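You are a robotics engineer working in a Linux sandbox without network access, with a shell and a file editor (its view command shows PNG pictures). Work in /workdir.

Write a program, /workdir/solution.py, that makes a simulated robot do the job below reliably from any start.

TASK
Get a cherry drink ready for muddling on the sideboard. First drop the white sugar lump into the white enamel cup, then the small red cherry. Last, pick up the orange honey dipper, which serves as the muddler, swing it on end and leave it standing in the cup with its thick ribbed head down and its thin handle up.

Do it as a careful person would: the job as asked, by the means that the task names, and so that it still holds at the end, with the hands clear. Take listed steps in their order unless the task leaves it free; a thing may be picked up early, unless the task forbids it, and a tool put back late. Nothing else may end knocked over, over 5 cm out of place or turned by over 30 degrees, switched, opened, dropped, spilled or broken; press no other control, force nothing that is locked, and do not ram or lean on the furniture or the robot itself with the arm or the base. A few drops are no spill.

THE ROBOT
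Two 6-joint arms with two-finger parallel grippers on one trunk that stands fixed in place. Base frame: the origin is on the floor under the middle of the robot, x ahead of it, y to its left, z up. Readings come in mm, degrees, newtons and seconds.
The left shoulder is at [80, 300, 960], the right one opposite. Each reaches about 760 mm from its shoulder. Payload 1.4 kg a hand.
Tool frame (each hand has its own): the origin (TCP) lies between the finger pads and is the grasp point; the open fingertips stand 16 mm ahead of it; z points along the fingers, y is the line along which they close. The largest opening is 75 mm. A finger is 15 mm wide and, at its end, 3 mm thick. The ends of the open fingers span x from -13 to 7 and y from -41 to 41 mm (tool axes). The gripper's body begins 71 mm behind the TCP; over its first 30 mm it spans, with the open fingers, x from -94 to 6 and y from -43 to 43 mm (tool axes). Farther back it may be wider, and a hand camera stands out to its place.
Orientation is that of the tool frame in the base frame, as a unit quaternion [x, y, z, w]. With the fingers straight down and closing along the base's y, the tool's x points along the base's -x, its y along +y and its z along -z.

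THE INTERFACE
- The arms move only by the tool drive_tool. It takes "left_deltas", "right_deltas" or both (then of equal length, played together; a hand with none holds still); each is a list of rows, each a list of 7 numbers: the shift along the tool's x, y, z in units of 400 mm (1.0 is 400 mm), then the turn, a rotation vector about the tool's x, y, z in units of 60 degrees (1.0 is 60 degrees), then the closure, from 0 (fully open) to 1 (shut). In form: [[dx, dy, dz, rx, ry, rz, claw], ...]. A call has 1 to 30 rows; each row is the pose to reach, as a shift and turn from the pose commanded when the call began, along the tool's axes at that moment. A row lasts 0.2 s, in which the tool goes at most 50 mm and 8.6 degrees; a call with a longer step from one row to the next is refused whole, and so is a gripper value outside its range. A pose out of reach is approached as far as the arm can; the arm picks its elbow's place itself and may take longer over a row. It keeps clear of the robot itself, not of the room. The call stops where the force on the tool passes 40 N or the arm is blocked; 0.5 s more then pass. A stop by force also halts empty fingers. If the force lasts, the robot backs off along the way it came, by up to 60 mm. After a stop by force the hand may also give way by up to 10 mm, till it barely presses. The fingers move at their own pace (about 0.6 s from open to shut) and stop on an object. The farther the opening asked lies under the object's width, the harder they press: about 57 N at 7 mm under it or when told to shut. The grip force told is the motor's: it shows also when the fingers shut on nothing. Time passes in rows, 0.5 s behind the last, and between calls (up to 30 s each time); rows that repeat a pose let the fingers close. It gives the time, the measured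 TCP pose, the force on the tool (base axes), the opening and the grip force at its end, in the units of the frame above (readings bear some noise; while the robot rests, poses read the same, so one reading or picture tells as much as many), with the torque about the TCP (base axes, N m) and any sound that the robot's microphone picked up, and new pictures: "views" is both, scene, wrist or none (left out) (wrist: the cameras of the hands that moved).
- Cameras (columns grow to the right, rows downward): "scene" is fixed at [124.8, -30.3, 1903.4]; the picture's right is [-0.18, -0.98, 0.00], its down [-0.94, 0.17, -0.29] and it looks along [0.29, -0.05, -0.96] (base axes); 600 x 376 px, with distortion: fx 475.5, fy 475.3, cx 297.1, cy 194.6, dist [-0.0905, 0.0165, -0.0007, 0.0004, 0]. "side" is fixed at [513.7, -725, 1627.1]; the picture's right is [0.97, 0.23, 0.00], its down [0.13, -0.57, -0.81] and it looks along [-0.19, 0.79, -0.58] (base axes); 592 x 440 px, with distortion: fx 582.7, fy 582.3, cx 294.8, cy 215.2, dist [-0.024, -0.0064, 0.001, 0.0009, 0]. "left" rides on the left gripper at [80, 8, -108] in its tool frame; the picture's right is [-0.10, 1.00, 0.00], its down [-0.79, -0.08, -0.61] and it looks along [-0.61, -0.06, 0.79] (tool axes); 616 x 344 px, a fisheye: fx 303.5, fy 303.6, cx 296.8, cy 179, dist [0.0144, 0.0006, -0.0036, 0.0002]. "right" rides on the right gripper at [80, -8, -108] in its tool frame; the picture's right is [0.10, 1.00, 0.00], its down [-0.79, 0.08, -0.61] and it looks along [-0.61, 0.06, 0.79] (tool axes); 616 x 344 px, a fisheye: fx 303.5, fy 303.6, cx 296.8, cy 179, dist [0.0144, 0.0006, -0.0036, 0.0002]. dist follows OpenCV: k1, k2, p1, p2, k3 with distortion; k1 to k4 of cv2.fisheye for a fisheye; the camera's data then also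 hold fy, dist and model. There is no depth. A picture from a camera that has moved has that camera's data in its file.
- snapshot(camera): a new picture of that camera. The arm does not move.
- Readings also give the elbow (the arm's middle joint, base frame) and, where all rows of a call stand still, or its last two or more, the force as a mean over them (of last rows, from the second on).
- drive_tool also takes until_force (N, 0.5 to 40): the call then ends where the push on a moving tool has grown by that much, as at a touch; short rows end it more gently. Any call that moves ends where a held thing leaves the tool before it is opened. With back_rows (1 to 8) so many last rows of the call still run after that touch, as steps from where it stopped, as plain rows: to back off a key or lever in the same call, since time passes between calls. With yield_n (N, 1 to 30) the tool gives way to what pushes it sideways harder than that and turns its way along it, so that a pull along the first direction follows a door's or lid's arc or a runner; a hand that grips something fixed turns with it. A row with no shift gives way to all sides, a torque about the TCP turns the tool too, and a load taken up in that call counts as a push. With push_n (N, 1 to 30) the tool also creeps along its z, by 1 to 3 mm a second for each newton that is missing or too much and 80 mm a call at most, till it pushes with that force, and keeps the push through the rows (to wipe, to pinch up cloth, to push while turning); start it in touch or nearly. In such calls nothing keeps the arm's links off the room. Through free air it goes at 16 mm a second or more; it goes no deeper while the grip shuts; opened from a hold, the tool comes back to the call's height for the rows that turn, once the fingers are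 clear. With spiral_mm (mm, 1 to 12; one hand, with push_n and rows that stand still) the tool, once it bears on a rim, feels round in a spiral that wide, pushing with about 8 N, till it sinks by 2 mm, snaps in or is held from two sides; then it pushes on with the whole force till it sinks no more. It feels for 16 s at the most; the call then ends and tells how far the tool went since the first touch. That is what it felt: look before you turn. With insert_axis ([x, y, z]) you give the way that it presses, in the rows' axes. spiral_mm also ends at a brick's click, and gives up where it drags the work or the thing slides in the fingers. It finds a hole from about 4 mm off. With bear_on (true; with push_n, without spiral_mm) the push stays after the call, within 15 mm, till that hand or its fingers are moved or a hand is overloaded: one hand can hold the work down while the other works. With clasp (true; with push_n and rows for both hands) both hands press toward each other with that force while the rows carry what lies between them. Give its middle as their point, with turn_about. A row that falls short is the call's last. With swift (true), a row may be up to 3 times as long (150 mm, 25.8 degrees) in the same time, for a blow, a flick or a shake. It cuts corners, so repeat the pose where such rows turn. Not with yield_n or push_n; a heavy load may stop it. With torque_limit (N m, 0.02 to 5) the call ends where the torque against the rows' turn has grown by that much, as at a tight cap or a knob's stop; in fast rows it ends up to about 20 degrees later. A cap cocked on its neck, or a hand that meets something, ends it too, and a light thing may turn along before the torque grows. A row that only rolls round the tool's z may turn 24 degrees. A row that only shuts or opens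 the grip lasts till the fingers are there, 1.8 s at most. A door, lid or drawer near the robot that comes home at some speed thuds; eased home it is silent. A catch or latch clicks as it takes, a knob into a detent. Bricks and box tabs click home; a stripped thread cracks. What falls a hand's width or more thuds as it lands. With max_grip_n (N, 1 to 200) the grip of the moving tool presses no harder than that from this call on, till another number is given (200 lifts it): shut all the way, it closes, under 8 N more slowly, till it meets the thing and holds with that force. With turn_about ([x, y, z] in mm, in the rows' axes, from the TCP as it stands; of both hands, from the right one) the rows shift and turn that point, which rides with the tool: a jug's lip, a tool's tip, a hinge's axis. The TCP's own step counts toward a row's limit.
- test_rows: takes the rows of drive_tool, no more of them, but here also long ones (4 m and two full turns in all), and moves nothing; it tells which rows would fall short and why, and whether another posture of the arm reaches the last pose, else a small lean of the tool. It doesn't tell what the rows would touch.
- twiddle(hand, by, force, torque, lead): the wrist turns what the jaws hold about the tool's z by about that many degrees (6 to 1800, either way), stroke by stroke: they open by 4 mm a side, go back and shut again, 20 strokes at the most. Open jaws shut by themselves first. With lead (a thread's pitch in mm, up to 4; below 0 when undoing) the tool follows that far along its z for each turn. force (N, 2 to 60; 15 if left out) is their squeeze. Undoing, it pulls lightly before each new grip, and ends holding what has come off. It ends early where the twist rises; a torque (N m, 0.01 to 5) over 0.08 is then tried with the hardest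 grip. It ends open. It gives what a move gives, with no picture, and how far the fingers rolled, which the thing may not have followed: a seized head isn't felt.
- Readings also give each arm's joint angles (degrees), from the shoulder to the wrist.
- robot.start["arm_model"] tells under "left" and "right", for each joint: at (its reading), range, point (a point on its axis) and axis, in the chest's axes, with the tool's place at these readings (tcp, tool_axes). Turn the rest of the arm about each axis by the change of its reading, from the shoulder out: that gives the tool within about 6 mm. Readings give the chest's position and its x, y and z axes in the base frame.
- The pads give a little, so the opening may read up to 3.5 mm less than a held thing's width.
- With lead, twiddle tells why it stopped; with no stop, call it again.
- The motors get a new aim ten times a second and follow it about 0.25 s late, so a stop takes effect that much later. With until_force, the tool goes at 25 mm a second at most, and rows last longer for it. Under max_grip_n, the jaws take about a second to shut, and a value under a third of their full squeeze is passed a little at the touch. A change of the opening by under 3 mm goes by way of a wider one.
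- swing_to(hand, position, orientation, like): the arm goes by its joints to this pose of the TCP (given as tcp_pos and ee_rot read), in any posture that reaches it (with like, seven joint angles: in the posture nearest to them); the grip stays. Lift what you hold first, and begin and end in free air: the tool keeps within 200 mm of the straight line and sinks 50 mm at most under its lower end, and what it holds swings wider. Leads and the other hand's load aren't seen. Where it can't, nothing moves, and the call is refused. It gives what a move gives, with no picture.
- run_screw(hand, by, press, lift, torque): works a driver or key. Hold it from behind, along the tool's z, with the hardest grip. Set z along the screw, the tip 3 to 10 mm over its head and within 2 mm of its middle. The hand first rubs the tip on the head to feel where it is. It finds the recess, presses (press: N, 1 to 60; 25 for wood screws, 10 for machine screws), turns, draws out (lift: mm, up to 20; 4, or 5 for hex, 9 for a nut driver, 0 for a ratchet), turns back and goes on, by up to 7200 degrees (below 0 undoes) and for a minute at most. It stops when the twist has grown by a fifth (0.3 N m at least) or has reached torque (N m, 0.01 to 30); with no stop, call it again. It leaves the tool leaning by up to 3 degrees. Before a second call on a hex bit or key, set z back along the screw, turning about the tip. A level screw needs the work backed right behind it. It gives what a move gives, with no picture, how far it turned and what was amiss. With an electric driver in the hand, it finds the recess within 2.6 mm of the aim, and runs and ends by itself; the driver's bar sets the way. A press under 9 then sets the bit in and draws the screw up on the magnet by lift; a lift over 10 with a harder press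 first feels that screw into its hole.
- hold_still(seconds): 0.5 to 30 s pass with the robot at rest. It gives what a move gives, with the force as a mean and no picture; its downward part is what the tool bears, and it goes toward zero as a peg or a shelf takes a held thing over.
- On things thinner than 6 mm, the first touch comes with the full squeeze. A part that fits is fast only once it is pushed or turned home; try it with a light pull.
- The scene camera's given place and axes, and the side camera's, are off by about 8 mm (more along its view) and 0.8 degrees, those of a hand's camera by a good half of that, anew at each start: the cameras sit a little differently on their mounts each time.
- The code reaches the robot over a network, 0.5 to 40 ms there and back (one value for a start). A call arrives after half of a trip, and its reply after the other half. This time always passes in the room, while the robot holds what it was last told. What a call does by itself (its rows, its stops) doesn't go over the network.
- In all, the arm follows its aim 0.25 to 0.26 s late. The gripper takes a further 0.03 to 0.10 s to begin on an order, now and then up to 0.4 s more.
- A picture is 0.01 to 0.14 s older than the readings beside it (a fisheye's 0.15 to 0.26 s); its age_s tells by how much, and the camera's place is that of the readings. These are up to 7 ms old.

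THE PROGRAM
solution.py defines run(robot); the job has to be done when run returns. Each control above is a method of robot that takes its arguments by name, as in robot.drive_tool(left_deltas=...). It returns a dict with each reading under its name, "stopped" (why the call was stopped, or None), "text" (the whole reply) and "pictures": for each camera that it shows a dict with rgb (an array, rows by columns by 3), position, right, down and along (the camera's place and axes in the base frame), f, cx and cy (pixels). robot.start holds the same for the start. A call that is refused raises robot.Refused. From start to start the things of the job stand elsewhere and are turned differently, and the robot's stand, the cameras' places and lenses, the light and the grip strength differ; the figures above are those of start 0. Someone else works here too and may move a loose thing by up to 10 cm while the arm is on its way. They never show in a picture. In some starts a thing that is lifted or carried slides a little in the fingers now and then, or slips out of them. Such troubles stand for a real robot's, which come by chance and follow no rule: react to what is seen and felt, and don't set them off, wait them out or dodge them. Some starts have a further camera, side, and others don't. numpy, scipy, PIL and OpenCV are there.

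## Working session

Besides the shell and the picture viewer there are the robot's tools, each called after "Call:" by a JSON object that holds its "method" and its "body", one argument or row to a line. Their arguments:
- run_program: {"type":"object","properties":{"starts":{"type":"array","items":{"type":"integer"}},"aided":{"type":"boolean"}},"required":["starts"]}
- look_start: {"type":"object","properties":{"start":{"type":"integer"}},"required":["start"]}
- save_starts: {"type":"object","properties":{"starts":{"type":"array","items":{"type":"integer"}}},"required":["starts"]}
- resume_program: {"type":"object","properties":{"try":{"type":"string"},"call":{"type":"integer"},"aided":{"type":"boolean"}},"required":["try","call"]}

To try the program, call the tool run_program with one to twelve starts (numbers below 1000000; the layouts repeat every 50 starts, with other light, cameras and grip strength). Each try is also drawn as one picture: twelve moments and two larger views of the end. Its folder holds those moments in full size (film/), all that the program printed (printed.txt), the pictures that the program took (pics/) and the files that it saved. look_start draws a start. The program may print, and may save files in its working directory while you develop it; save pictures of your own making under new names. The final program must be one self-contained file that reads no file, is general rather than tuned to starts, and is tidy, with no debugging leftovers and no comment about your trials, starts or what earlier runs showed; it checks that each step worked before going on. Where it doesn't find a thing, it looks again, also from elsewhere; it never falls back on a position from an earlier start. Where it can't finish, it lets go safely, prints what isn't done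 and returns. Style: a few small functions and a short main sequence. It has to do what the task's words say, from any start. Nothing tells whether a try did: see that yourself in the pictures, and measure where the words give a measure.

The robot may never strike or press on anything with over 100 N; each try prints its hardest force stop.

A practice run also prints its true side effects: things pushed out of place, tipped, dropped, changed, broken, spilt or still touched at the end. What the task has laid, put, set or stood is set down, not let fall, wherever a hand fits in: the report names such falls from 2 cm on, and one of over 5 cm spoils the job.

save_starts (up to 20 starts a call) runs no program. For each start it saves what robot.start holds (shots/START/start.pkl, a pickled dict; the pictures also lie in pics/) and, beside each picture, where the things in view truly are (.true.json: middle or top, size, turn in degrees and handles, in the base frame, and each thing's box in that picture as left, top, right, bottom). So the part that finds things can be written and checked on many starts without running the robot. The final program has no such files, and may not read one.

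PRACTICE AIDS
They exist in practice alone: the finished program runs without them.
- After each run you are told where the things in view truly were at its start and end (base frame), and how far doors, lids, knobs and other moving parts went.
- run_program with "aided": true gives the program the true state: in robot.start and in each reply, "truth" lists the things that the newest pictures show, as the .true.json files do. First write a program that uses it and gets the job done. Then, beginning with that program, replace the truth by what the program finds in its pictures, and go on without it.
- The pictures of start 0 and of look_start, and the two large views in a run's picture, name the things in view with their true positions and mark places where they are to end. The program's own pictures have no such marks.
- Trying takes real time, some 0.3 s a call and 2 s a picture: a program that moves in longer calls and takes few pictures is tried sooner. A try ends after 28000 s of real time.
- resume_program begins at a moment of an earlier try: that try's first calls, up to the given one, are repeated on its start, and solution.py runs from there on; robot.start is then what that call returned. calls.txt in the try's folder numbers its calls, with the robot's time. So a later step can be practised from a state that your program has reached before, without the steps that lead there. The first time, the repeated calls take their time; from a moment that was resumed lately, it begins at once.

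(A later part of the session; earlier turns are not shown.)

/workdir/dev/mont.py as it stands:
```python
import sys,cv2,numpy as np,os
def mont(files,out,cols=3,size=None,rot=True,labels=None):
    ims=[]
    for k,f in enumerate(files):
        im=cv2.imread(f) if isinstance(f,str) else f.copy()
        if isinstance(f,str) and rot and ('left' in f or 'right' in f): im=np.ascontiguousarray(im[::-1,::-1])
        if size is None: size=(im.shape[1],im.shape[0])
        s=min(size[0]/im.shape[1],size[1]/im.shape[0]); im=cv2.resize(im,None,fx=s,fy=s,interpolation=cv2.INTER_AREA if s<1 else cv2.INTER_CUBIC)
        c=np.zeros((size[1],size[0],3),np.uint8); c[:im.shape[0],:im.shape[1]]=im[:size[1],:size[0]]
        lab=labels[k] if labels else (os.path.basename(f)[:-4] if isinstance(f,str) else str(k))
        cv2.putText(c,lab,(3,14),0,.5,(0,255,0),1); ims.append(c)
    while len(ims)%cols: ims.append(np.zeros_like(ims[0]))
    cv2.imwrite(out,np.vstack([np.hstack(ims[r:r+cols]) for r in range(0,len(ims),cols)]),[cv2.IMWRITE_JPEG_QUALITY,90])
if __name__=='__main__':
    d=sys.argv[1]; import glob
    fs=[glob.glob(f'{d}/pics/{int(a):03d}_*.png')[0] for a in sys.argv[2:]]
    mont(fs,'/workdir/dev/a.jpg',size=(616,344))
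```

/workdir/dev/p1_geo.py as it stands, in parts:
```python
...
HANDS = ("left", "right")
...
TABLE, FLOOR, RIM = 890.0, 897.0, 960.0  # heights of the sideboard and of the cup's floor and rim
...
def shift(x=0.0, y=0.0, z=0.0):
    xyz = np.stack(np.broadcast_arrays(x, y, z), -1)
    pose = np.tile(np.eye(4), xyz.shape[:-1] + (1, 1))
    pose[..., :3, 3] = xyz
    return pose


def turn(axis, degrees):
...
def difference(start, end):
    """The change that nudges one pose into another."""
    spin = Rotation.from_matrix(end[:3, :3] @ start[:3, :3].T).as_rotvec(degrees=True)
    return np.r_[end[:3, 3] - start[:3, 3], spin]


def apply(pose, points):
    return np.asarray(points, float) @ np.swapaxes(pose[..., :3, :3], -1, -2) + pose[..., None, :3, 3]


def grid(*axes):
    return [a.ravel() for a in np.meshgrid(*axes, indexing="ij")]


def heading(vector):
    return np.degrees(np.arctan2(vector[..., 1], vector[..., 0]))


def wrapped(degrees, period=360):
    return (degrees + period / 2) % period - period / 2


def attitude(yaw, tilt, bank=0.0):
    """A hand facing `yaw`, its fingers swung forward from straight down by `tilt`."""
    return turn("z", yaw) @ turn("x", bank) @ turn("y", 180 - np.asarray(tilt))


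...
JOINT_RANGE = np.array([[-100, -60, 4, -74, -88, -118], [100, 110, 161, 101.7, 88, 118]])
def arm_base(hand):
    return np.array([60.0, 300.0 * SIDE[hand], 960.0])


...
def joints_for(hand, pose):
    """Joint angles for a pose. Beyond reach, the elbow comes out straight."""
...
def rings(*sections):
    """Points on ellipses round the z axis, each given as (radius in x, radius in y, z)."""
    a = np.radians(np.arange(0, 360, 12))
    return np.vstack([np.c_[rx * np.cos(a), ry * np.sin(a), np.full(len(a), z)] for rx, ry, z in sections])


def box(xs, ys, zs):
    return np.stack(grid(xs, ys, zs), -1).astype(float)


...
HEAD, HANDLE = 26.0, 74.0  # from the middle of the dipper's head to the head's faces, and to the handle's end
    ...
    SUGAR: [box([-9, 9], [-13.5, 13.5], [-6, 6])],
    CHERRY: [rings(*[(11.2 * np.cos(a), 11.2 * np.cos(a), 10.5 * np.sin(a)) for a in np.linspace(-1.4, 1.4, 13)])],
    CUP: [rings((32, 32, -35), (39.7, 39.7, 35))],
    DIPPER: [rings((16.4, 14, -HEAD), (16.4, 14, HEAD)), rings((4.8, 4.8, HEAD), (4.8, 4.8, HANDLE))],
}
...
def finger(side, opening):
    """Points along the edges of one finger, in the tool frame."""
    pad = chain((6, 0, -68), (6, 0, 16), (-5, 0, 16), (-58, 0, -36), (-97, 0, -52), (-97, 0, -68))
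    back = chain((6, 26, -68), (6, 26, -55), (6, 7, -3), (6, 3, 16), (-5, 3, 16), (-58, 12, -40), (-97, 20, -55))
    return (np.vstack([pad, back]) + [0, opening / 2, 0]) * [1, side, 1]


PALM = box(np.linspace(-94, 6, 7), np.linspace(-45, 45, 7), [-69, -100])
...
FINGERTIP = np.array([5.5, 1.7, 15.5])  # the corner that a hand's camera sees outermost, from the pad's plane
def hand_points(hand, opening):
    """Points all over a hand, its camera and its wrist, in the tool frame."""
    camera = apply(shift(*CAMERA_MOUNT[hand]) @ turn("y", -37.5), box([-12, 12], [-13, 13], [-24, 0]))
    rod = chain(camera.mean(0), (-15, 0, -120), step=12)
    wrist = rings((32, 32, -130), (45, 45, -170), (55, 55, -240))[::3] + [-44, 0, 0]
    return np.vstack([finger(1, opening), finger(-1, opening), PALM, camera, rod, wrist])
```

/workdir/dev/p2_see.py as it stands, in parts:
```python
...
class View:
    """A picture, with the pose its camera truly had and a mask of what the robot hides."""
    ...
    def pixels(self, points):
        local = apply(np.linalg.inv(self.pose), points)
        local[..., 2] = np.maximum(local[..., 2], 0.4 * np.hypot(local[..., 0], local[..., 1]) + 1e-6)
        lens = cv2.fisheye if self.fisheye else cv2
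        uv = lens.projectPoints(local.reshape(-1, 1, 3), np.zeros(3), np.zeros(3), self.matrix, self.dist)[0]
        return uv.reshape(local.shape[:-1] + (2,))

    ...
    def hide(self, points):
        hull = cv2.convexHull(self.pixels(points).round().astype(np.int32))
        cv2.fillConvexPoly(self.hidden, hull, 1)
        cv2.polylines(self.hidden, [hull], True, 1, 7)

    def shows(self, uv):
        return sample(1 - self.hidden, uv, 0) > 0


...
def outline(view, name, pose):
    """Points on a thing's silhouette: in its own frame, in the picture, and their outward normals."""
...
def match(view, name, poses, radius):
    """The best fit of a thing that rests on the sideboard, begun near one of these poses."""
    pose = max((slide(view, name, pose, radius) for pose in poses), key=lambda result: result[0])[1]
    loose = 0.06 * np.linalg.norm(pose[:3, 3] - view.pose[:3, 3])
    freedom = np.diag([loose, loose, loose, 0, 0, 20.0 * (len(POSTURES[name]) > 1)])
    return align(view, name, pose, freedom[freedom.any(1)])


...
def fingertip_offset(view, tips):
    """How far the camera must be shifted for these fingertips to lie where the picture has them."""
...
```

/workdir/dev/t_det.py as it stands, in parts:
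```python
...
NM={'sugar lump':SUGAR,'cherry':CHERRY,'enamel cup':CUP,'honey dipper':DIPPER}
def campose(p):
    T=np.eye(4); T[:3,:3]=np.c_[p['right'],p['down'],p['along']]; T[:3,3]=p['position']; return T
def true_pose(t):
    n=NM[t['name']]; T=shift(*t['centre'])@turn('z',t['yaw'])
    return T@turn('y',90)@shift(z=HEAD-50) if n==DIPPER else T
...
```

View /workdir/dev/a.jpg

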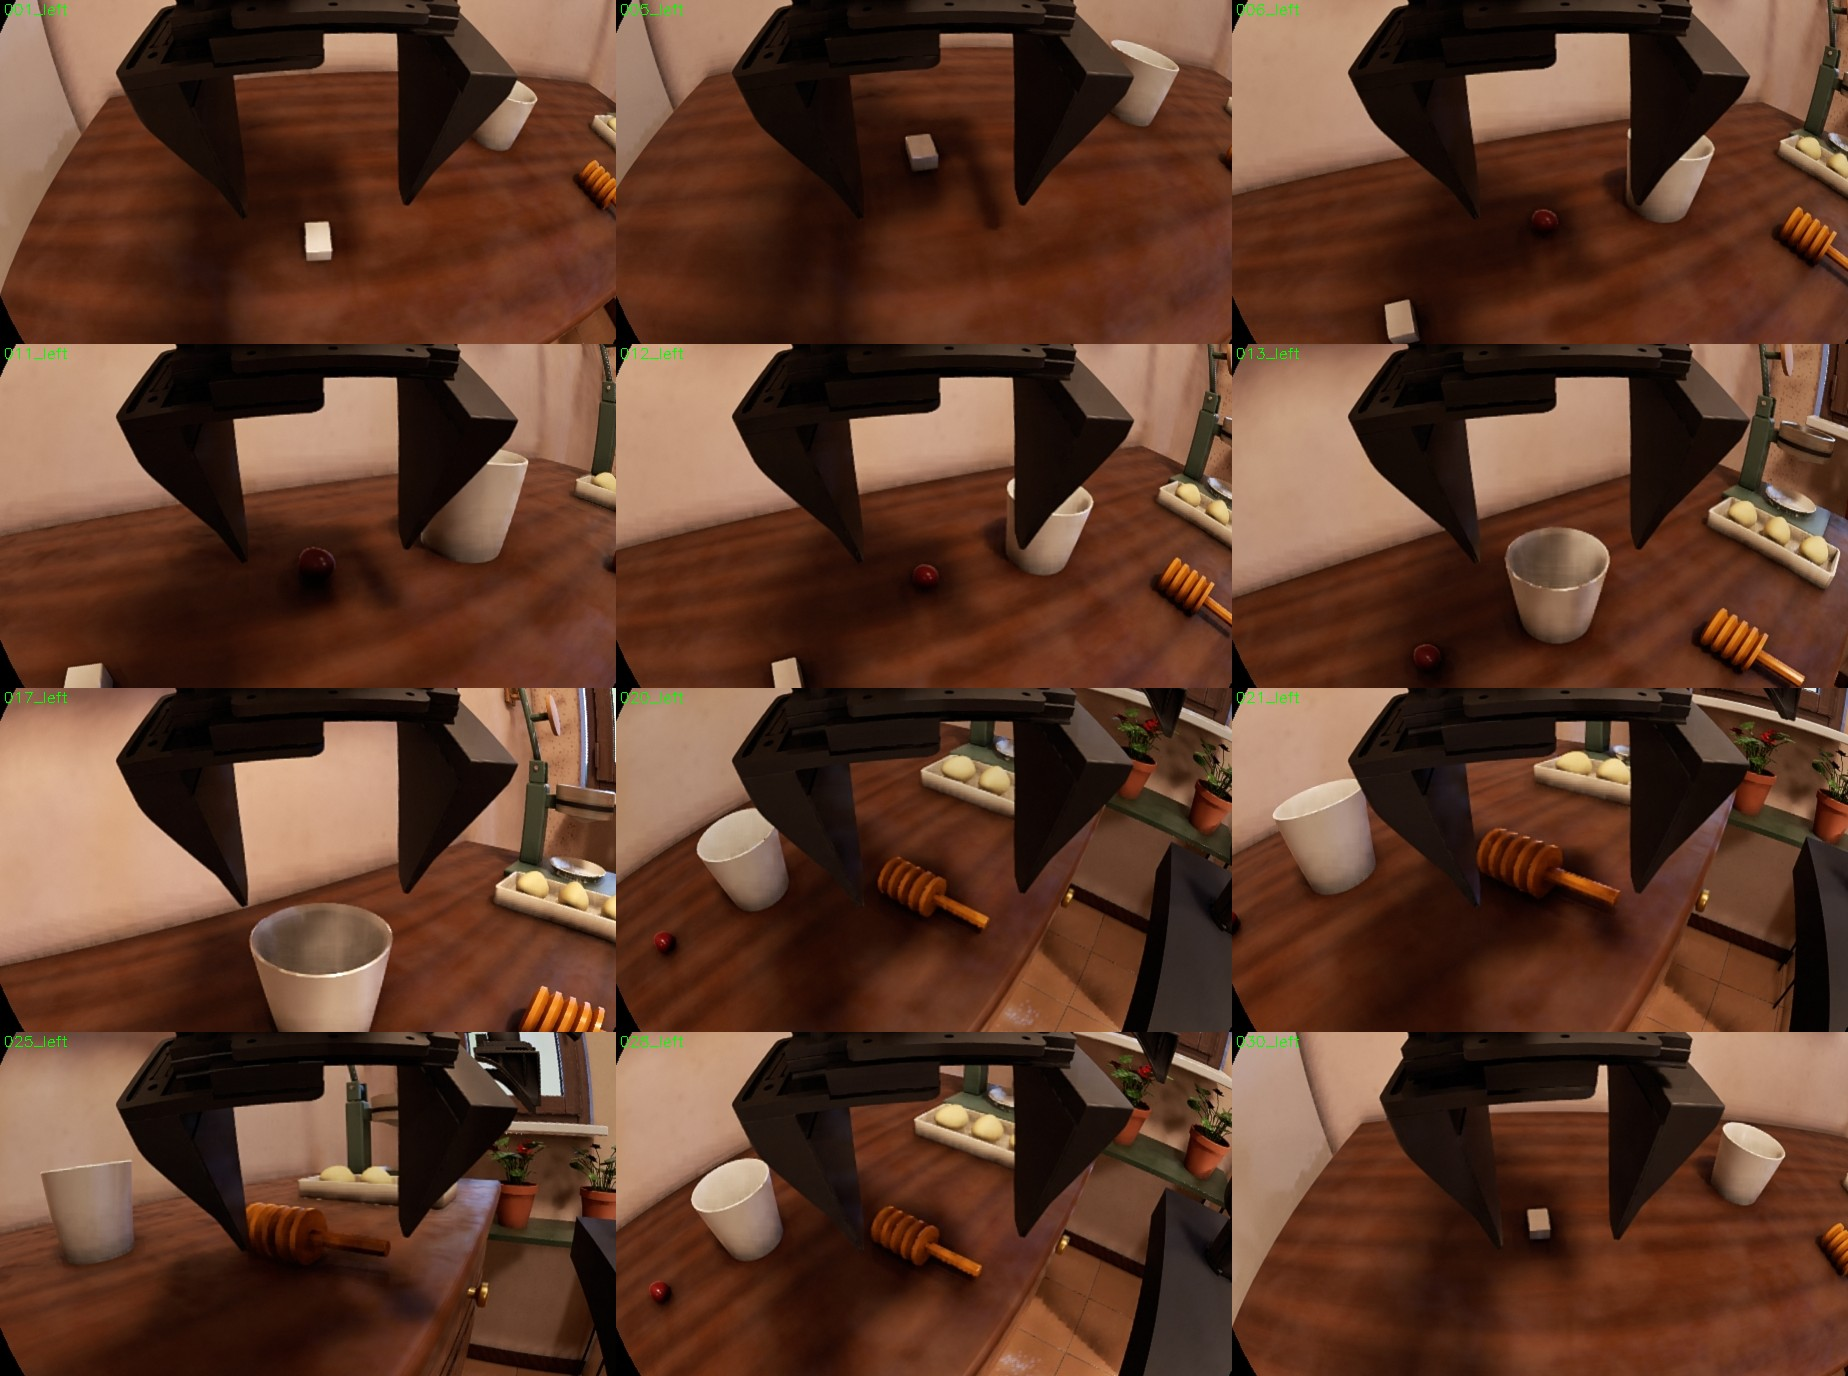

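```bash
cd /workdir && cat > dev/t_wr.py <<'EOF'
import sys,json,pickle,time; sys.path.insert(0,'/workdir/dev')
from t_det import *
from mont import mont
def tool_of(r,h):
    T=np.eye(4); T[:3,:3]=Rotation.from_quat(r[h+'_ee_rot']).as_matrix(); T[:3,3]=r[h+'_tcp_pos']; return T
def wrist_view(r,h,offset=np.zeros(3)):
    p=r['pictures'][h]; T=tool_of(r,h); C=campose(p); C[:3,3]+=T[:3,:3]@offset
    v=View(p,C)
    for s in(1,-1): v.hide(apply(T,finger(s,r[h+'_gripper_width'])))
    v.hide(apply(T,PALM))
    return v,T
def draw(v,items,k=2):
    im=cv2.resize(np.clip(255*(v.rgb/255)**0.7,0,255).astype(np.uint8)[...,::-1],None,fx=k,fy=k,interpolation=cv2.INTER_CUBIC)
    cs,_=cv2.findContours(cv2.resize(v.hidden,None,fx=k,fy=k,interpolation=cv2.INTER_NEAREST),cv2.RETR_LIST,cv2.CHAIN_APPROX_NONE)
    cv2.drawContours(im,cs,-1,(255,100,0),1)
    for n,pose,col in items:
        for u in outline(v,n,pose)[1]: cv2.circle(im,tuple(((u+.5)*k-.5).round().astype(int).tolist()),1,col,-1)
    return np.ascontiguousarray(im[::-1,::-1]) if v.fisheye else im
if __name__=='__main__':
  np.set_printoptions(precision=2,suppress=True)
  log=pickle.load(open(sys.argv[1],'rb')); ims=[]
  for tag,r in log[1:]:
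    for h in HANDS:
      if h not in r.get('pictures',{}): continue
      v,T=wrist_view(r,h); items=[]
      tips=apply(T,[(FINGERTIP+[0,r[h+'_gripper_width']/2,0])*[1,s,1] for s in(1,-1)])
      o=fingertip_offset(v,tips); print(tag,h,'mount',None if o is None else T[:3,:3].T@o)
      for t in r['truth']:
        if t['name'] not in NM: continue
        n=NM[t['name']]; P=true_pose(t); t0=time.time()
        if v.shows(outline(v,n,P)[1]).mean()<.4: continue
        s=match(v,n,[P],35)
        if s is None: print('   ',n,None); items.append((n,P,(0,0,255))); continue
        rr=np.linalg.norm(s.pose[:3,3]-v.pose[:3,3]); r0=np.linalg.norm(P[:3,3]-v.pose[:3,3])
        print('   ',n,difference(P,s.pose).round(1),'range %.0f ratio %.3f sup %.2f'%(r0,rr/r0,s.support),np.sqrt(np.linalg.eigvalsh(s.spread)),'%.2fs'%(time.time()-t0))
        items.append((n,s.pose,(0,255,0)))
      ims.append(draw(v,items))
  a=int(sys.argv[2]) if len(sys.argv)>2 else 0
  mont(ims[a:a+12],'dev/a.jpg',size=(800,447),cols=3)
EOF
python3 dev/t_wr.py runs/003_start0/log.pkl
```

```text
s1 left mount [-6.87  2.96 -2.21]
    sugar lump [ -1.7   0.6 -13.3   0.    0.   -1.5] range 220 ratio 1.045 sup 1.00 [0.68 0.71 5.52] 0.04s
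    cup [ -2.4  -8.  -28.5   0.    0.    0. ] range 391 ratio 1.040 sup 0.81 [ 1.08  1.23 10.09] 0.05s
    honey dipper [ 16.  -70.1 -59.2   0.   -0.   -0.5] range 411 ratio 1.220 sup 0.74 [ 1.38  2.17 31.58] 0.08s
s2+ left mount [-7.42  2.9  -1.89]
    sugar lump [  0.5  -2.3 -14.9   0.    0.   -0.9] range 217 ratio 1.046 sup 0.91 [0.71 0.76 6.6 ] 0.04s
    cup [ -3.2 -10.6 -25.9   0.    0.    0. ] range 359 ratio 1.039 sup 0.86 [0.96 1.06 7.87] 0.04s
c1 left mount None
    sugar lump [ 13.7  10.8 -25.5   0.    0.   -1.8] range 216 ratio 1.141 sup 0.75 [0.71 0.85 9.68] 0.06s
    cup [ -5.7  -1.6 -15.3   0.    0.    0. ] range 289 ratio 1.019 sup 0.90 [0.91 1.12 7.6 ] 0.05s
    cherry [ 27.9  -8.9 -39.5   0.    0.    0. ] range 254 ratio 1.190 sup 0.48 [ 1.03  1.28 17.32] 0.05s
    honey dipper [ -4.4 -20.9 -28.1   0.   -0.   -0.8] range 321 ratio 1.099 sup 0.61 [ 1.06  1.27 11.86] 0.07s
c2+ left mount None
    sugar lump [-1.9  2.8 -6.1  0.   0.  -1.3] range 143 ratio 1.030 sup 0.74 [0.66 0.98 6.71] 0.05s
    cup [  0.2  -3.4 -16.2   0.    0.    0. ] range 229 ratio 1.033 sup 0.74 [0.76 0.92 4.31] 0.05s
    cherry [ 10.8  -2.8 -20.3   0.    0.    0. ] range 177 ratio 1.113 sup 0.81 [0.69 0.8  6.18] 0.04s
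c3 left mount None
    sugar lump [ 12.5  17.4 -26.9   0.    0.   -0.5] range 227 ratio 1.145 sup 0.94 [ 0.73  0.88 11.21] 0.05s
    cup [ -7.1   6.2 -10.3   0.    0.    0. ] range 296 ratio 0.992 sup 0.93 [0.86 1.16 6.69] 0.04s
    cherry [ 19.   -1.1 -30.6   0.    0.    0. ] range 263 ratio 1.131 sup 0.71 [ 0.94  0.99 14.77] 0.04s
    honey dipper [ -4.3 -14.4 -24.1   0.   -0.    0.3] range 330 ratio 1.075 sup 0.61 [ 1.06  1.28 11.52] 0.07s
u1 left mount None
    cup [-18.   12.3 -26.1   0.    0.    0. ] range 252 ratio 1.011 sup 0.86 [0.76 0.84 2.43] 0.04s
    cherry [ -7.3  14.9 -30.1   0.    0.    0. ] range 252 ratio 1.079 sup 0.61 [ 0.86  1.08 12.76] 0.05s
    honey dipper [-17.8   5.1 -34.3   0.    0.    2.4] range 272 ratio 1.073 sup 0.73 [0.95 1.1  8.28] 0.08s
u2+ left mount [-7.34  2.77 -2.23]
    cup [-2.7  3.5 -8.8  0.   0.   0. ] range 189 ratio 1.013 sup 0.76 [0.78 0.81 2.37] 0.06s
    honey dipper [ -2.9 -12.6 -22.3   0.   -0.   -3.7] range 221 ratio 1.109 sup 0.61 [0.98 1.22 6.59] 0.08s
d1 left mount None
    cup [-4.6  7.9  3.1  0.   0.   0. ] range 316 ratio 0.979 sup 0.86 [0.84 1.02 3.55] 0.04s
    cherry [ 71.6  31.9 -42.    0.    0.    0. ] range 341 ratio 1.257 sup 0.76 [ 1.03  1.19 23.96] 0.05s
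    honey dipper [-3.1  6.9 -4.7  0.   0.  -2.7] range 270 ratio 0.995 sup 0.68 [1.16 1.21 6.57] 0.08s
d2 left mount None
    cup [-3.5  6.3  2.   0.   0.   0. ] range 276 ratio 0.983 sup 0.83 [0.81 0.95 3.3 ] 0.04s
    cherry [2.9 8.6 1.1 0.  0.  0. ] range 300 ratio 1.015 sup 0.80 [ 0.94  1.07 31.42] 0.03s
    honey dipper [ 1.4  2.1 -6.7  0.   0.  -1.9] range 213 ratio 1.015 sup 0.56 [1.1  1.38 4.83] 0.09s
d3+ left mount None
    cup [ 2.3  3.6 -6.7  0.   0.   0. ] range 272 ratio 1.009 sup 0.36 [0.97 1.36 8.65] 0.05s
    honey dipper [ 14.5 -16.9 -17.1   0.    0.    2.3] range 201 ratio 1.130 sup 0.44 [1.02 1.16 5.12] 0.08s
d1 left mount None
    cup [-3.2 14.4  1.9  0.   0.   0. ] range 318 ratio 0.983 sup 0.77 [0.85 1.09 3.61] 0.05s
    cherry [ 58.5  35.6 -32.1   0.    0.    0. ] range 343 ratio 1.212 sup 0.81 [ 0.99  1.26 22.3 ] 0.04s
    honey dipper [-1.6 14.1 -6.1  0.   0.  -0.7] range 273 ratio 0.989 sup 0.65 [1.17 1.22 6.19] 0.07s
grip left mount [-6.88  3.03 -2.82]
    sugar lump [ -2.2   3.6 -15.    0.    0.   -0.6] range 271 ratio 1.034 sup 1.00 [0.78 0.8  8.89] 0.04s
    cup [ -7.3   1.9 -23.6   0.    0.    0. ] range 382 ratio 1.013 sup 0.91 [0.89 1.04 5.26] 0.05s
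grip left mount None
    sugar lump [ -2.2   3.4 -15.    0.    0.   -0.7] range 271 ratio 1.034 sup 1.00 [0.78 0.8  8.84] 0.03s
    cup [ -7.3   1.6 -23.6   0.    0.    0. ] range 382 ratio 1.014 sup 0.91 [0.88 1.02 5.09] 0.05s
    cherry [ 29.6 -16.  -51.7   0.    0.    0. ] range 339 ratio 1.170 sup 0.86 [ 1.09  1.15 21.51] 0.04s
grip left mount None
    cup [ -6.8   1.7 -23.4   0.    0.    0. ] range 382 ratio 1.014 sup 0.91 [0.88 1.02 5.03] 0.05s
    cherry [ -2.3   3.6 -23.3   0.    0.    0. ] range 339 ratio 1.031 sup 0.92 [ 0.95  1.16 19.17] 0.03s
```

View /workdir/dev/a.jpg

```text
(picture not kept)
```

```bash
cd /workdir && cat > dev/t_reach.py <<'EOF'
import sys; sys.path.insert(0,'/workdir/dev')
from t_det import *
def room(hand,poses):
    j=joints_for(hand,poses); return np.minimum(j-JOINT_RANGE[0],JOINT_RANGE[1]-j).min(-1)
BIS=np.array([np.sin(np.radians(22)),0,np.cos(np.radians(22))])
def grips(yaws,tilts,banks,opening,h=16):
    y,t,b=grid(yaws,tilts,banks); P=shift(z=TABLE+h)@attitude(y,t,b)@shift(-.5,0,-16)
    tips=box([6,-5],[-opening/2-3,opening/2+3],[16])
    s=(apply(P,tips)[...,2].min(1)-TABLE-2)/-(P[:,2,:3]@BIS); 
    P=P@shift(*(np.minimum(s,14)[:,None]*BIS).T)
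    ok=(s>2)&(apply(P,hand_points('right',opening))[...,2].min(1)>TABLE+1.9)
    return P[ok],np.c_[y,t,b,s][ok]
def maxr(P):
    out=[]
    for a in range(0,181,15):
        rs=np.arange(300,720,5); T=shift(60+rs,-300)@turn('z',a)
        ok=(room('right',T[:,None]@P)>4).any(1); out.append(rs[ok].max() if ok.any() else 0)
    return out
print('angle   ',list(range(0,181,15)))
for bmax in (0,20,30,40,50):
    P,i=grips([0],np.arange(-35,-4,5),np.arange(-bmax,bmax+1,5),24); print('stand bank',bmax,maxr(P),abs(i[:,2]).max(),i[:,1].min())
for bmax in (0,20,30,45):
    P,i=grips([0,180],np.arange(-35,56,5),np.arange(-bmax,bmax+1,5),24); print('handle bank',bmax,maxr(P),abs(i[:,2]).max(),i[:,1].max())
for m in (0,20,35,50):
    P,i=grips([0,m,-m,180,180+m,180-m],np.arange(-35,56,5),np.arange(-20,21,5),50); print('head mis',m,maxr(P),abs(i[:,2]).max())
for i in range(40):
    th={t['name']:t for c in('scene','side') for t in json.load(open(f'shots/{i}/pics/000_{c}.true.json'))['things']}
    d=true_pose(th['honey dipper']); g=apply(d,[[0,0,62]])[0]; s=''
    for h in HANDS:
        v=g-arm_base(h); s+=' %s r=%3.0f a=%4.0f rhead=%3.0f cup=%3.0f |'%(h[0],np.hypot(*v[:2]),wrapped(heading(d[:3,2])-heading(v)),np.hypot(*(d[:3,3]-arm_base(h))[:2]),np.hypot(*(th['enamel cup']['centre']-arm_base(h))[:2]))
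    print(i,s,'minx',min(th[n]['centre'][0] for n in NM),'dish',th['boiled potato dish']['centre'][:2])
EOF
python3 dev/t_reach.py | sed 's/np.int64//g; s/[()]//g'
```

```text
angle    [0, 15, 30, 45, 60, 75, 90, 105, 120, 135, 150, 165, 180]
stand bank 0 [410, 410, 420, 430, 445, 460, 480, 530, 585, 0, 0, 0, 0] 0.0 -35.0
stand bank 20 [410, 435, 470, 505, 535, 560, 580, 605, 645, 310, 0, 0, 0] 20.0 -35.0
stand bank 30 [410, 440, 490, 535, 570, 600, 625, 645, 680, 345, 0, 0, 0] 30.0 -35.0
stand bank 40 [410, 440, 510, 560, 605, 645, 670, 685, 710, 395, 0, 0, 0] 40.0 -35.0
stand bank 50 [410, 440, 525, 585, 640, 680, 710, 715, 715, 395, 0, 0, 0] 50.0 -35.0
handle bank 0 [675, 670, 655, 625, 585, 530, 480, 530, 585, 625, 655, 670, 675] 0.0 50.0
handle bank 20 [700, 710, 710, 690, 660, 610, 585, 610, 655, 680, 695, 690, 700] 20.0 55.0
handle bank 30 [700, 715, 715, 715, 690, 650, 630, 650, 690, 705, 710, 705, 700] 30.0 55.0
handle bank 45 [705, 715, 715, 715, 715, 710, 700, 710, 715, 715, 715, 710, 705] 45.0 55.0
head mis 0 [700, 705, 700, 680, 645, 605, 585, 605, 645, 665, 685, 690, 700] 20.0
head mis 20 [705, 705, 705, 705, 690, 660, 620, 650, 675, 685, 690, 705, 705] 20.0
head mis 35 [700, 705, 700, 705, 705, 690, 660, 675, 685, 690, 705, 705, 700] 20.0
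head mis 50 [700, 705, 700, 695, 705, 705, 690, 685, 690, 705, 705, 695, 700] 20.0
0  l r=475 a=-124 rhead=513 cup=558 | r r=365 a= 145 rhead=418 cup=576 | minx 387.0 dish [446.0, -290.0]
1  l r=828 a=  42 rhead=784 cup=556 | r r=696 a=  -3 rhead=634 cup=673 | minx 463.0 dish [546.0, -290.0]
2  l r=580 a=-133 rhead=624 cup=547 | r r=420 a= 156 rhead=478 cup=521 | minx 404.0 dish [446.0, -390.0]
3  l r=607 a= 129 rhead=648 cup=465 | r r=425 a=  60 rhead=398 cup=514 | minx 385.0 dish [496.0, -340.0]
4  l r=701 a=  36 rhead=652 cup=575 | r r=678 a= -16 rhead=619 cup=653 | minx 433.0 dish [496.0, -290.0]
5  l r=485 a= 161 rhead=544 cup=629 | r r=545 a=  90 rhead=549 cup=672 | minx 455.0 dish [546.0, -340.0]
6  l r=618 a= 164 rhead=677 cup=707 | r r=421 a=  96 rhead=432 cup=657 | minx 476.0 dish [596.0, -440.0]
7  l r=479 a= 113 rhead=506 cup=574 | r r=619 a=  48 rhead=579 cup=650 | minx 508.0 dish [496.0, -290.0]
8  l r=678 a=  64 rhead=654 cup=593 | r r=562 a=   7 rhead=500 cup=611 | minx 338.0 dish [446.0, -290.0]
9  l r=803 a=   5 rhead=741 cup=667 | r r=721 a= -41 rhead=675 cup=553 | minx 449.0 dish [546.0, -340.0]
10  l r=681 a=  73 rhead=666 cup=594 | r r=618 a=  18 rhead=559 cup=612 | minx 386.0 dish [496.0, -340.0]
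11  l r=688 a= -91 rhead=692 cup=573 | r r=456 a=-150 rhead=510 cup=524 | minx 463.0 dish [496.0, -440.0]
12  l r=609 a= -55 rhead=575 cup=648 | r r=370 a=-126 rhead=409 cup=657 | minx 427.0 dish [496.0, -290.0]
13  l r=560 a= -16 rhead=501 cup=515 | r r=325 a= -97 rhead=338 cup=522 | minx 349.0 dish [446.0, -340.0]
14  l r=800 a= -62 rhead=773 cup=649 | r r=580 a=-111 rhead=605 cup=654 | minx 495.0 dish [546.0, -340.0]
15  l r=643 a= 133 rhead=687 cup=532 | r r=571 a=  75 rhead=558 cup=581 | minx 438.0 dish [446.0, -390.0]
16  l r=735 a= 116 rhead=765 cup=506 | r r=636 a=  65 rhead=613 cup=485 | minx 454.0 dish [546.0, -390.0]
17  l r=578 a=-169 rhead=639 cup=677 | r r=323 a= 113 rhead=352 cup=631 | minx 381.0 dish [496.0, -340.0]
18  l r=725 a= 126 rhead=763 cup=578 | r r=647 a=  75 rhead=633 cup=713 | minx 465.0 dish [546.0, -290.0]
19  l r=546 a=-139 rhead=593 cup=687 | r r=474 a= 150 rhead=528 cup=676 | minx 507.0 dish [546.0, -340.0]
20  l r=693 a=  85 rhead=690 cup=505 | r r=527 a=  28 rhead=473 cup=464 | minx 439.0 dish [546.0, -390.0]
21  l r=734 a= -19 rhead=675 cup=525 | r r=443 a= -74 rhead=430 cup=483 | minx 464.0 dish [546.0, -390.0]
22  l r=701 a= 132 rhead=744 cup=509 | r r=566 a=  77 rhead=556 cup=416 | minx 408.0 dish [496.0, -340.0]
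23  l r=517 a= 148 rhead=571 cup=531 | r r=333 a=  61 rhead=308 cup=449 | minx 348.0 dish [446.0, -340.0]
24  l r=697 a=  70 rhead=678 cup=541 | r r=629 a=  16 rhead=569 cup=377 | minx 394.0 dish [496.0, -440.0]
25  l r=727 a= 112 rhead=752 cup=547 | r r=623 a=  60 rhead=594 cup=600 | minx 517.0 dish [546.0, -340.0]
26  l r=734 a= 165 rhead=794 cup=481 | r r=582 a= 113 rhead=609 cup=564 | minx 484.0 dish [596.0, -340.0]
27  l r=710 a=  19 rhead=651 cup=573 | r r=593 a= -35 rhead=543 cup=668 | minx 400.0 dish [496.0, -290.0]
28  l r=638 a= -86 rhead=637 cup=531 | r r=348 a=-154 rhead=404 cup=592 | minx 433.0 dish [496.0, -340.0]
29  l r=636 a=   4 rhead=574 cup=636 | r r=520 a= -57 rhead=489 cup=659 | minx 474.0 dish [546.0, -340.0]
30  l r=630 a= -49 rhead=591 cup=651 | r r=344 a=-118 rhead=377 cup=648 | minx 408.0 dish [496.0, -390.0]
31  l r=584 a= 123 rhead=620 cup=478 | r r=612 a=  63 rhead=586 cup=520 | minx 384.0 dish [496.0, -340.0]
32  l r=698 a=  58 rhead=667 cup=690 | r r=556 a=   2 rhead=494 cup=630 | minx 559.0 dish [546.0, -340.0]
33  l r=695 a=-112 rhead=720 cup=662 | r r=531 a=-168 rhead=591 cup=626 | minx 453.0 dish [496.0, -340.0]
34  l r=604 a=-133 rhead=648 cup=628 | r r=316 a= 152 rhead=372 cup=632 | minx 403.0 dish [496.0, -340.0]
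35  l r=682 a= 102 rhead=698 cup=450 | r r=502 a=  44 rhead=460 cup=539 | minx 449.0 dish [496.0, -340.0]
36  l r=738 a=  75 rhead=725 cup=606 | r r=628 a=  24 rhead=572 cup=377 | minx 420.0 dish [496.0, -440.0]
37  l r=645 a= -76 rhead=632 cup=607 | r r=446 a=-140 rhead=495 cup=573 | minx 511.0 dish [496.0, -390.0]
38  l r=629 a= -74 rhead=615 cup=515 | r r=492 a=-137 rhead=539 cup=544 | minx 496.0 dish [546.0, -340.0]
39  l r=684 a= -54 rhead=649 cup=610 | r r=536 a=-111 rhead=562 cup=655 | minx 405.0 dish [496.0, -340.0]
```

```bash
cd /workdir && cat > dev/t_crop.py <<'EOF'
from t_wr import *
ims=[]
for run in ('003_start0','004_start2','004_start10','004_start27','004_start5'):
  log=pickle.load(open(f'runs/{run}/log.pkl','rb'))
  for tag,r in log[1:]:
    for h in HANDS:
      if h not in r.get('pictures',{}): continue
      v,T=wrist_view(r,h)
      for t in r['truth']:
        if t['name']!=sys.argv[1]: continue
        n=NM[t['name']]; P=true_pose(t)
        if v.shows(outline(v,n,P)[1]).mean()<.9: continue
        s=match(v,n,[P],35)
        if s is None: continue
        c=v.pixels(apply(s.pose,[[0,0,24 if n==DIPPER else 0]]))[0]; W=int(sys.argv[2]); k=360//W
        im=draw(v,[(n,s.pose,(0,255,0))],k)[::-1,::-1]
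        ims.append((np.linalg.norm(P[:3,3]-v.pose[:3,3]),cv2.getRectSubPix(np.ascontiguousarray(im),(W*k,W*k),tuple(c*k))[::-1,::-1]))
ims.sort(key=lambda a:a[0]); print([round(a[0]) for a in ims])
mont([np.ascontiguousarray(a[1]) for a in ims[:15]],'dev/a.jpg',cols=5,size=(360,360))
EOF
cd /workdir && PYTHONPATH=dev python3 dev/t_crop.py 'honey dipper' 180
```

```text
Traceback (most recent call last):
  File "/workdir/dev/t_crop.py", line 1, in <module>
    from t_wr import *
  File "/workdir/dev/t_wr.py", line 2, in <module>
    from t_det import *
  File "/workdir/dev/t_det.py", line 2, in <module>
    exec(open('/workdir/dev/p1_geo.py').read()+open('/workdir/dev/p2_see.py').read())
    ~~~~^^^^^^^^^^^^^^^^^^^^^^^^^^^^^^^^^^^^^^^^^^^^^^^^^^^^^^^^^^^^^^^^^^^^^^^^^^^^^
  File "<string>", line 9, in <module>
ModuleNotFoundError: No module named 'cv2'
```

View /workdir/dev/a.jpg

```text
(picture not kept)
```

```bash
cd /workdir && sed -i 's/ims\[:15\]/ims[:12]/; s/cols=5/cols=4/' dev/t_crop.py && python3 dev/t_crop.py 'honey dipper' 180
```

```text
[213, 247, 248, 256, 257, 257, 262, 265, 266, 270, 272, 272, 273, 273, 276, 288, 289, 289, 292, 299, 299, 301, 303, 305, 309, 314, 316, 316, 318, 320, 328, 333, 353, 366, 367, 368, 377, 379, 399, 411, 414, 419, 423, 482]
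```

View /workdir/dev/a.jpg

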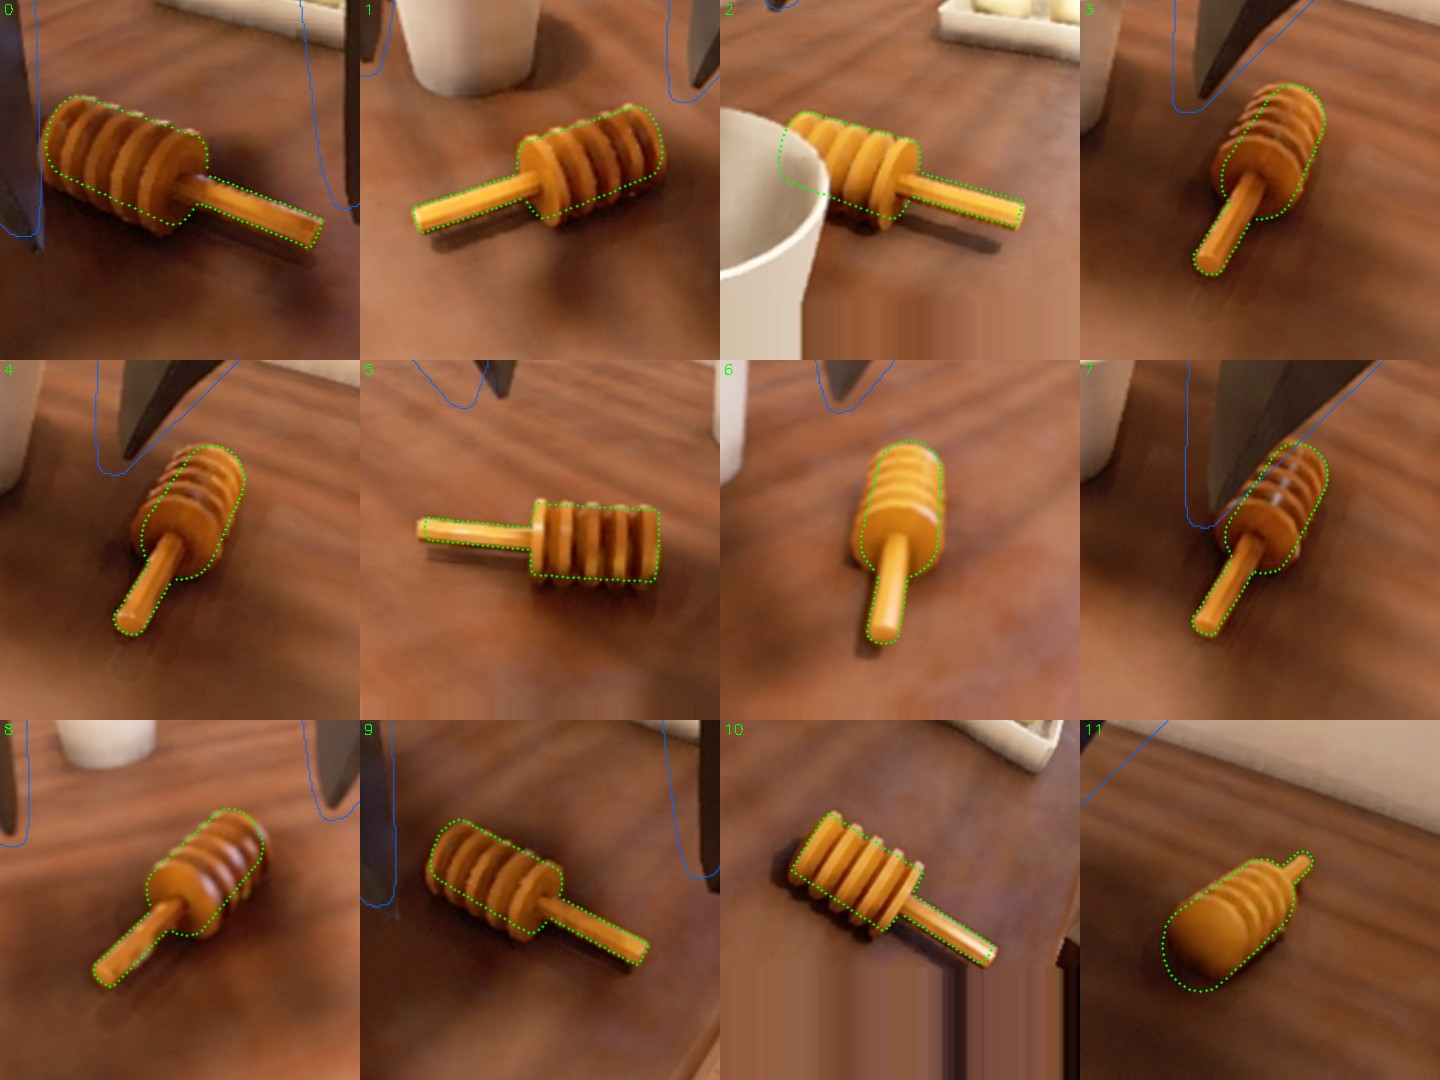

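```bash
cd /workdir && python3 - <<'EOF'
s=open('dev/p1_geo.py').read()
s=s.replace('''    """Points on ellipses round the z axis, each given as (radius in x, radius in y, z)."""''','''    """Points on circles round the z axis, each given as (radius, z)."""''')
s=s.replace('np.c_[rx * np.cos(a), ry * np.sin(a), np.full(len(a), z)] for rx, ry, z in sections','np.c_[r * np.cos(a), r * np.sin(a), np.full(len(a), z)] for r, z in sections')
s=s.replace('(11.2 * np.cos(a), 11.2 * np.cos(a), 10.5 * np.sin(a))','(11.2 * np.cos(a), 10.5 * np.sin(a))')
s=s.replace('rings((32, 32, -35), (39.7, 39.7, 35))','rings((32, -35), (39.7, 35))')
s=s.replace('rings((16.4, 14, -HEAD), (16.4, 14, HEAD)), rings((4.8, 4.8, HEAD), (4.8, 4.8, HANDLE))','rings((16.2, -HEAD), (16.2, HEAD)), rings((4.7, HEAD), (4.7, HANDLE))')
s=s.replace('rings((32, 32, -130), (45, 45, -170), (55, 55, -240))','rings((32, -130), (45, -170), (55, -240))')
open('dev/p1_geo.py','w').write(s)
EOF
sed -i 's/k=360\/\/W/k=240\/\/W/; s/size=(360,360)/size=(240,240)/; s/ims\[:12\]/ims[:18]/; s/cols=4/cols=6/' dev/t_crop.py; python3 dev/t_crop.py 'cherry' 60
```

```text
[177, 216, 225, 226, 230, 232, 232, 240, 240, 241, 246, 247, 248, 250, 252, 253, 254, 259, 259, 260, 263, 276, 279, 282, 284, 294, 295, 298, 309, 313, 317, 324, 332, 339, 339, 341, 341, 343, 352, 354, 355, 381, 384, 393, 399, 400, 400, 420, 455, 463, 466, 470]
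```

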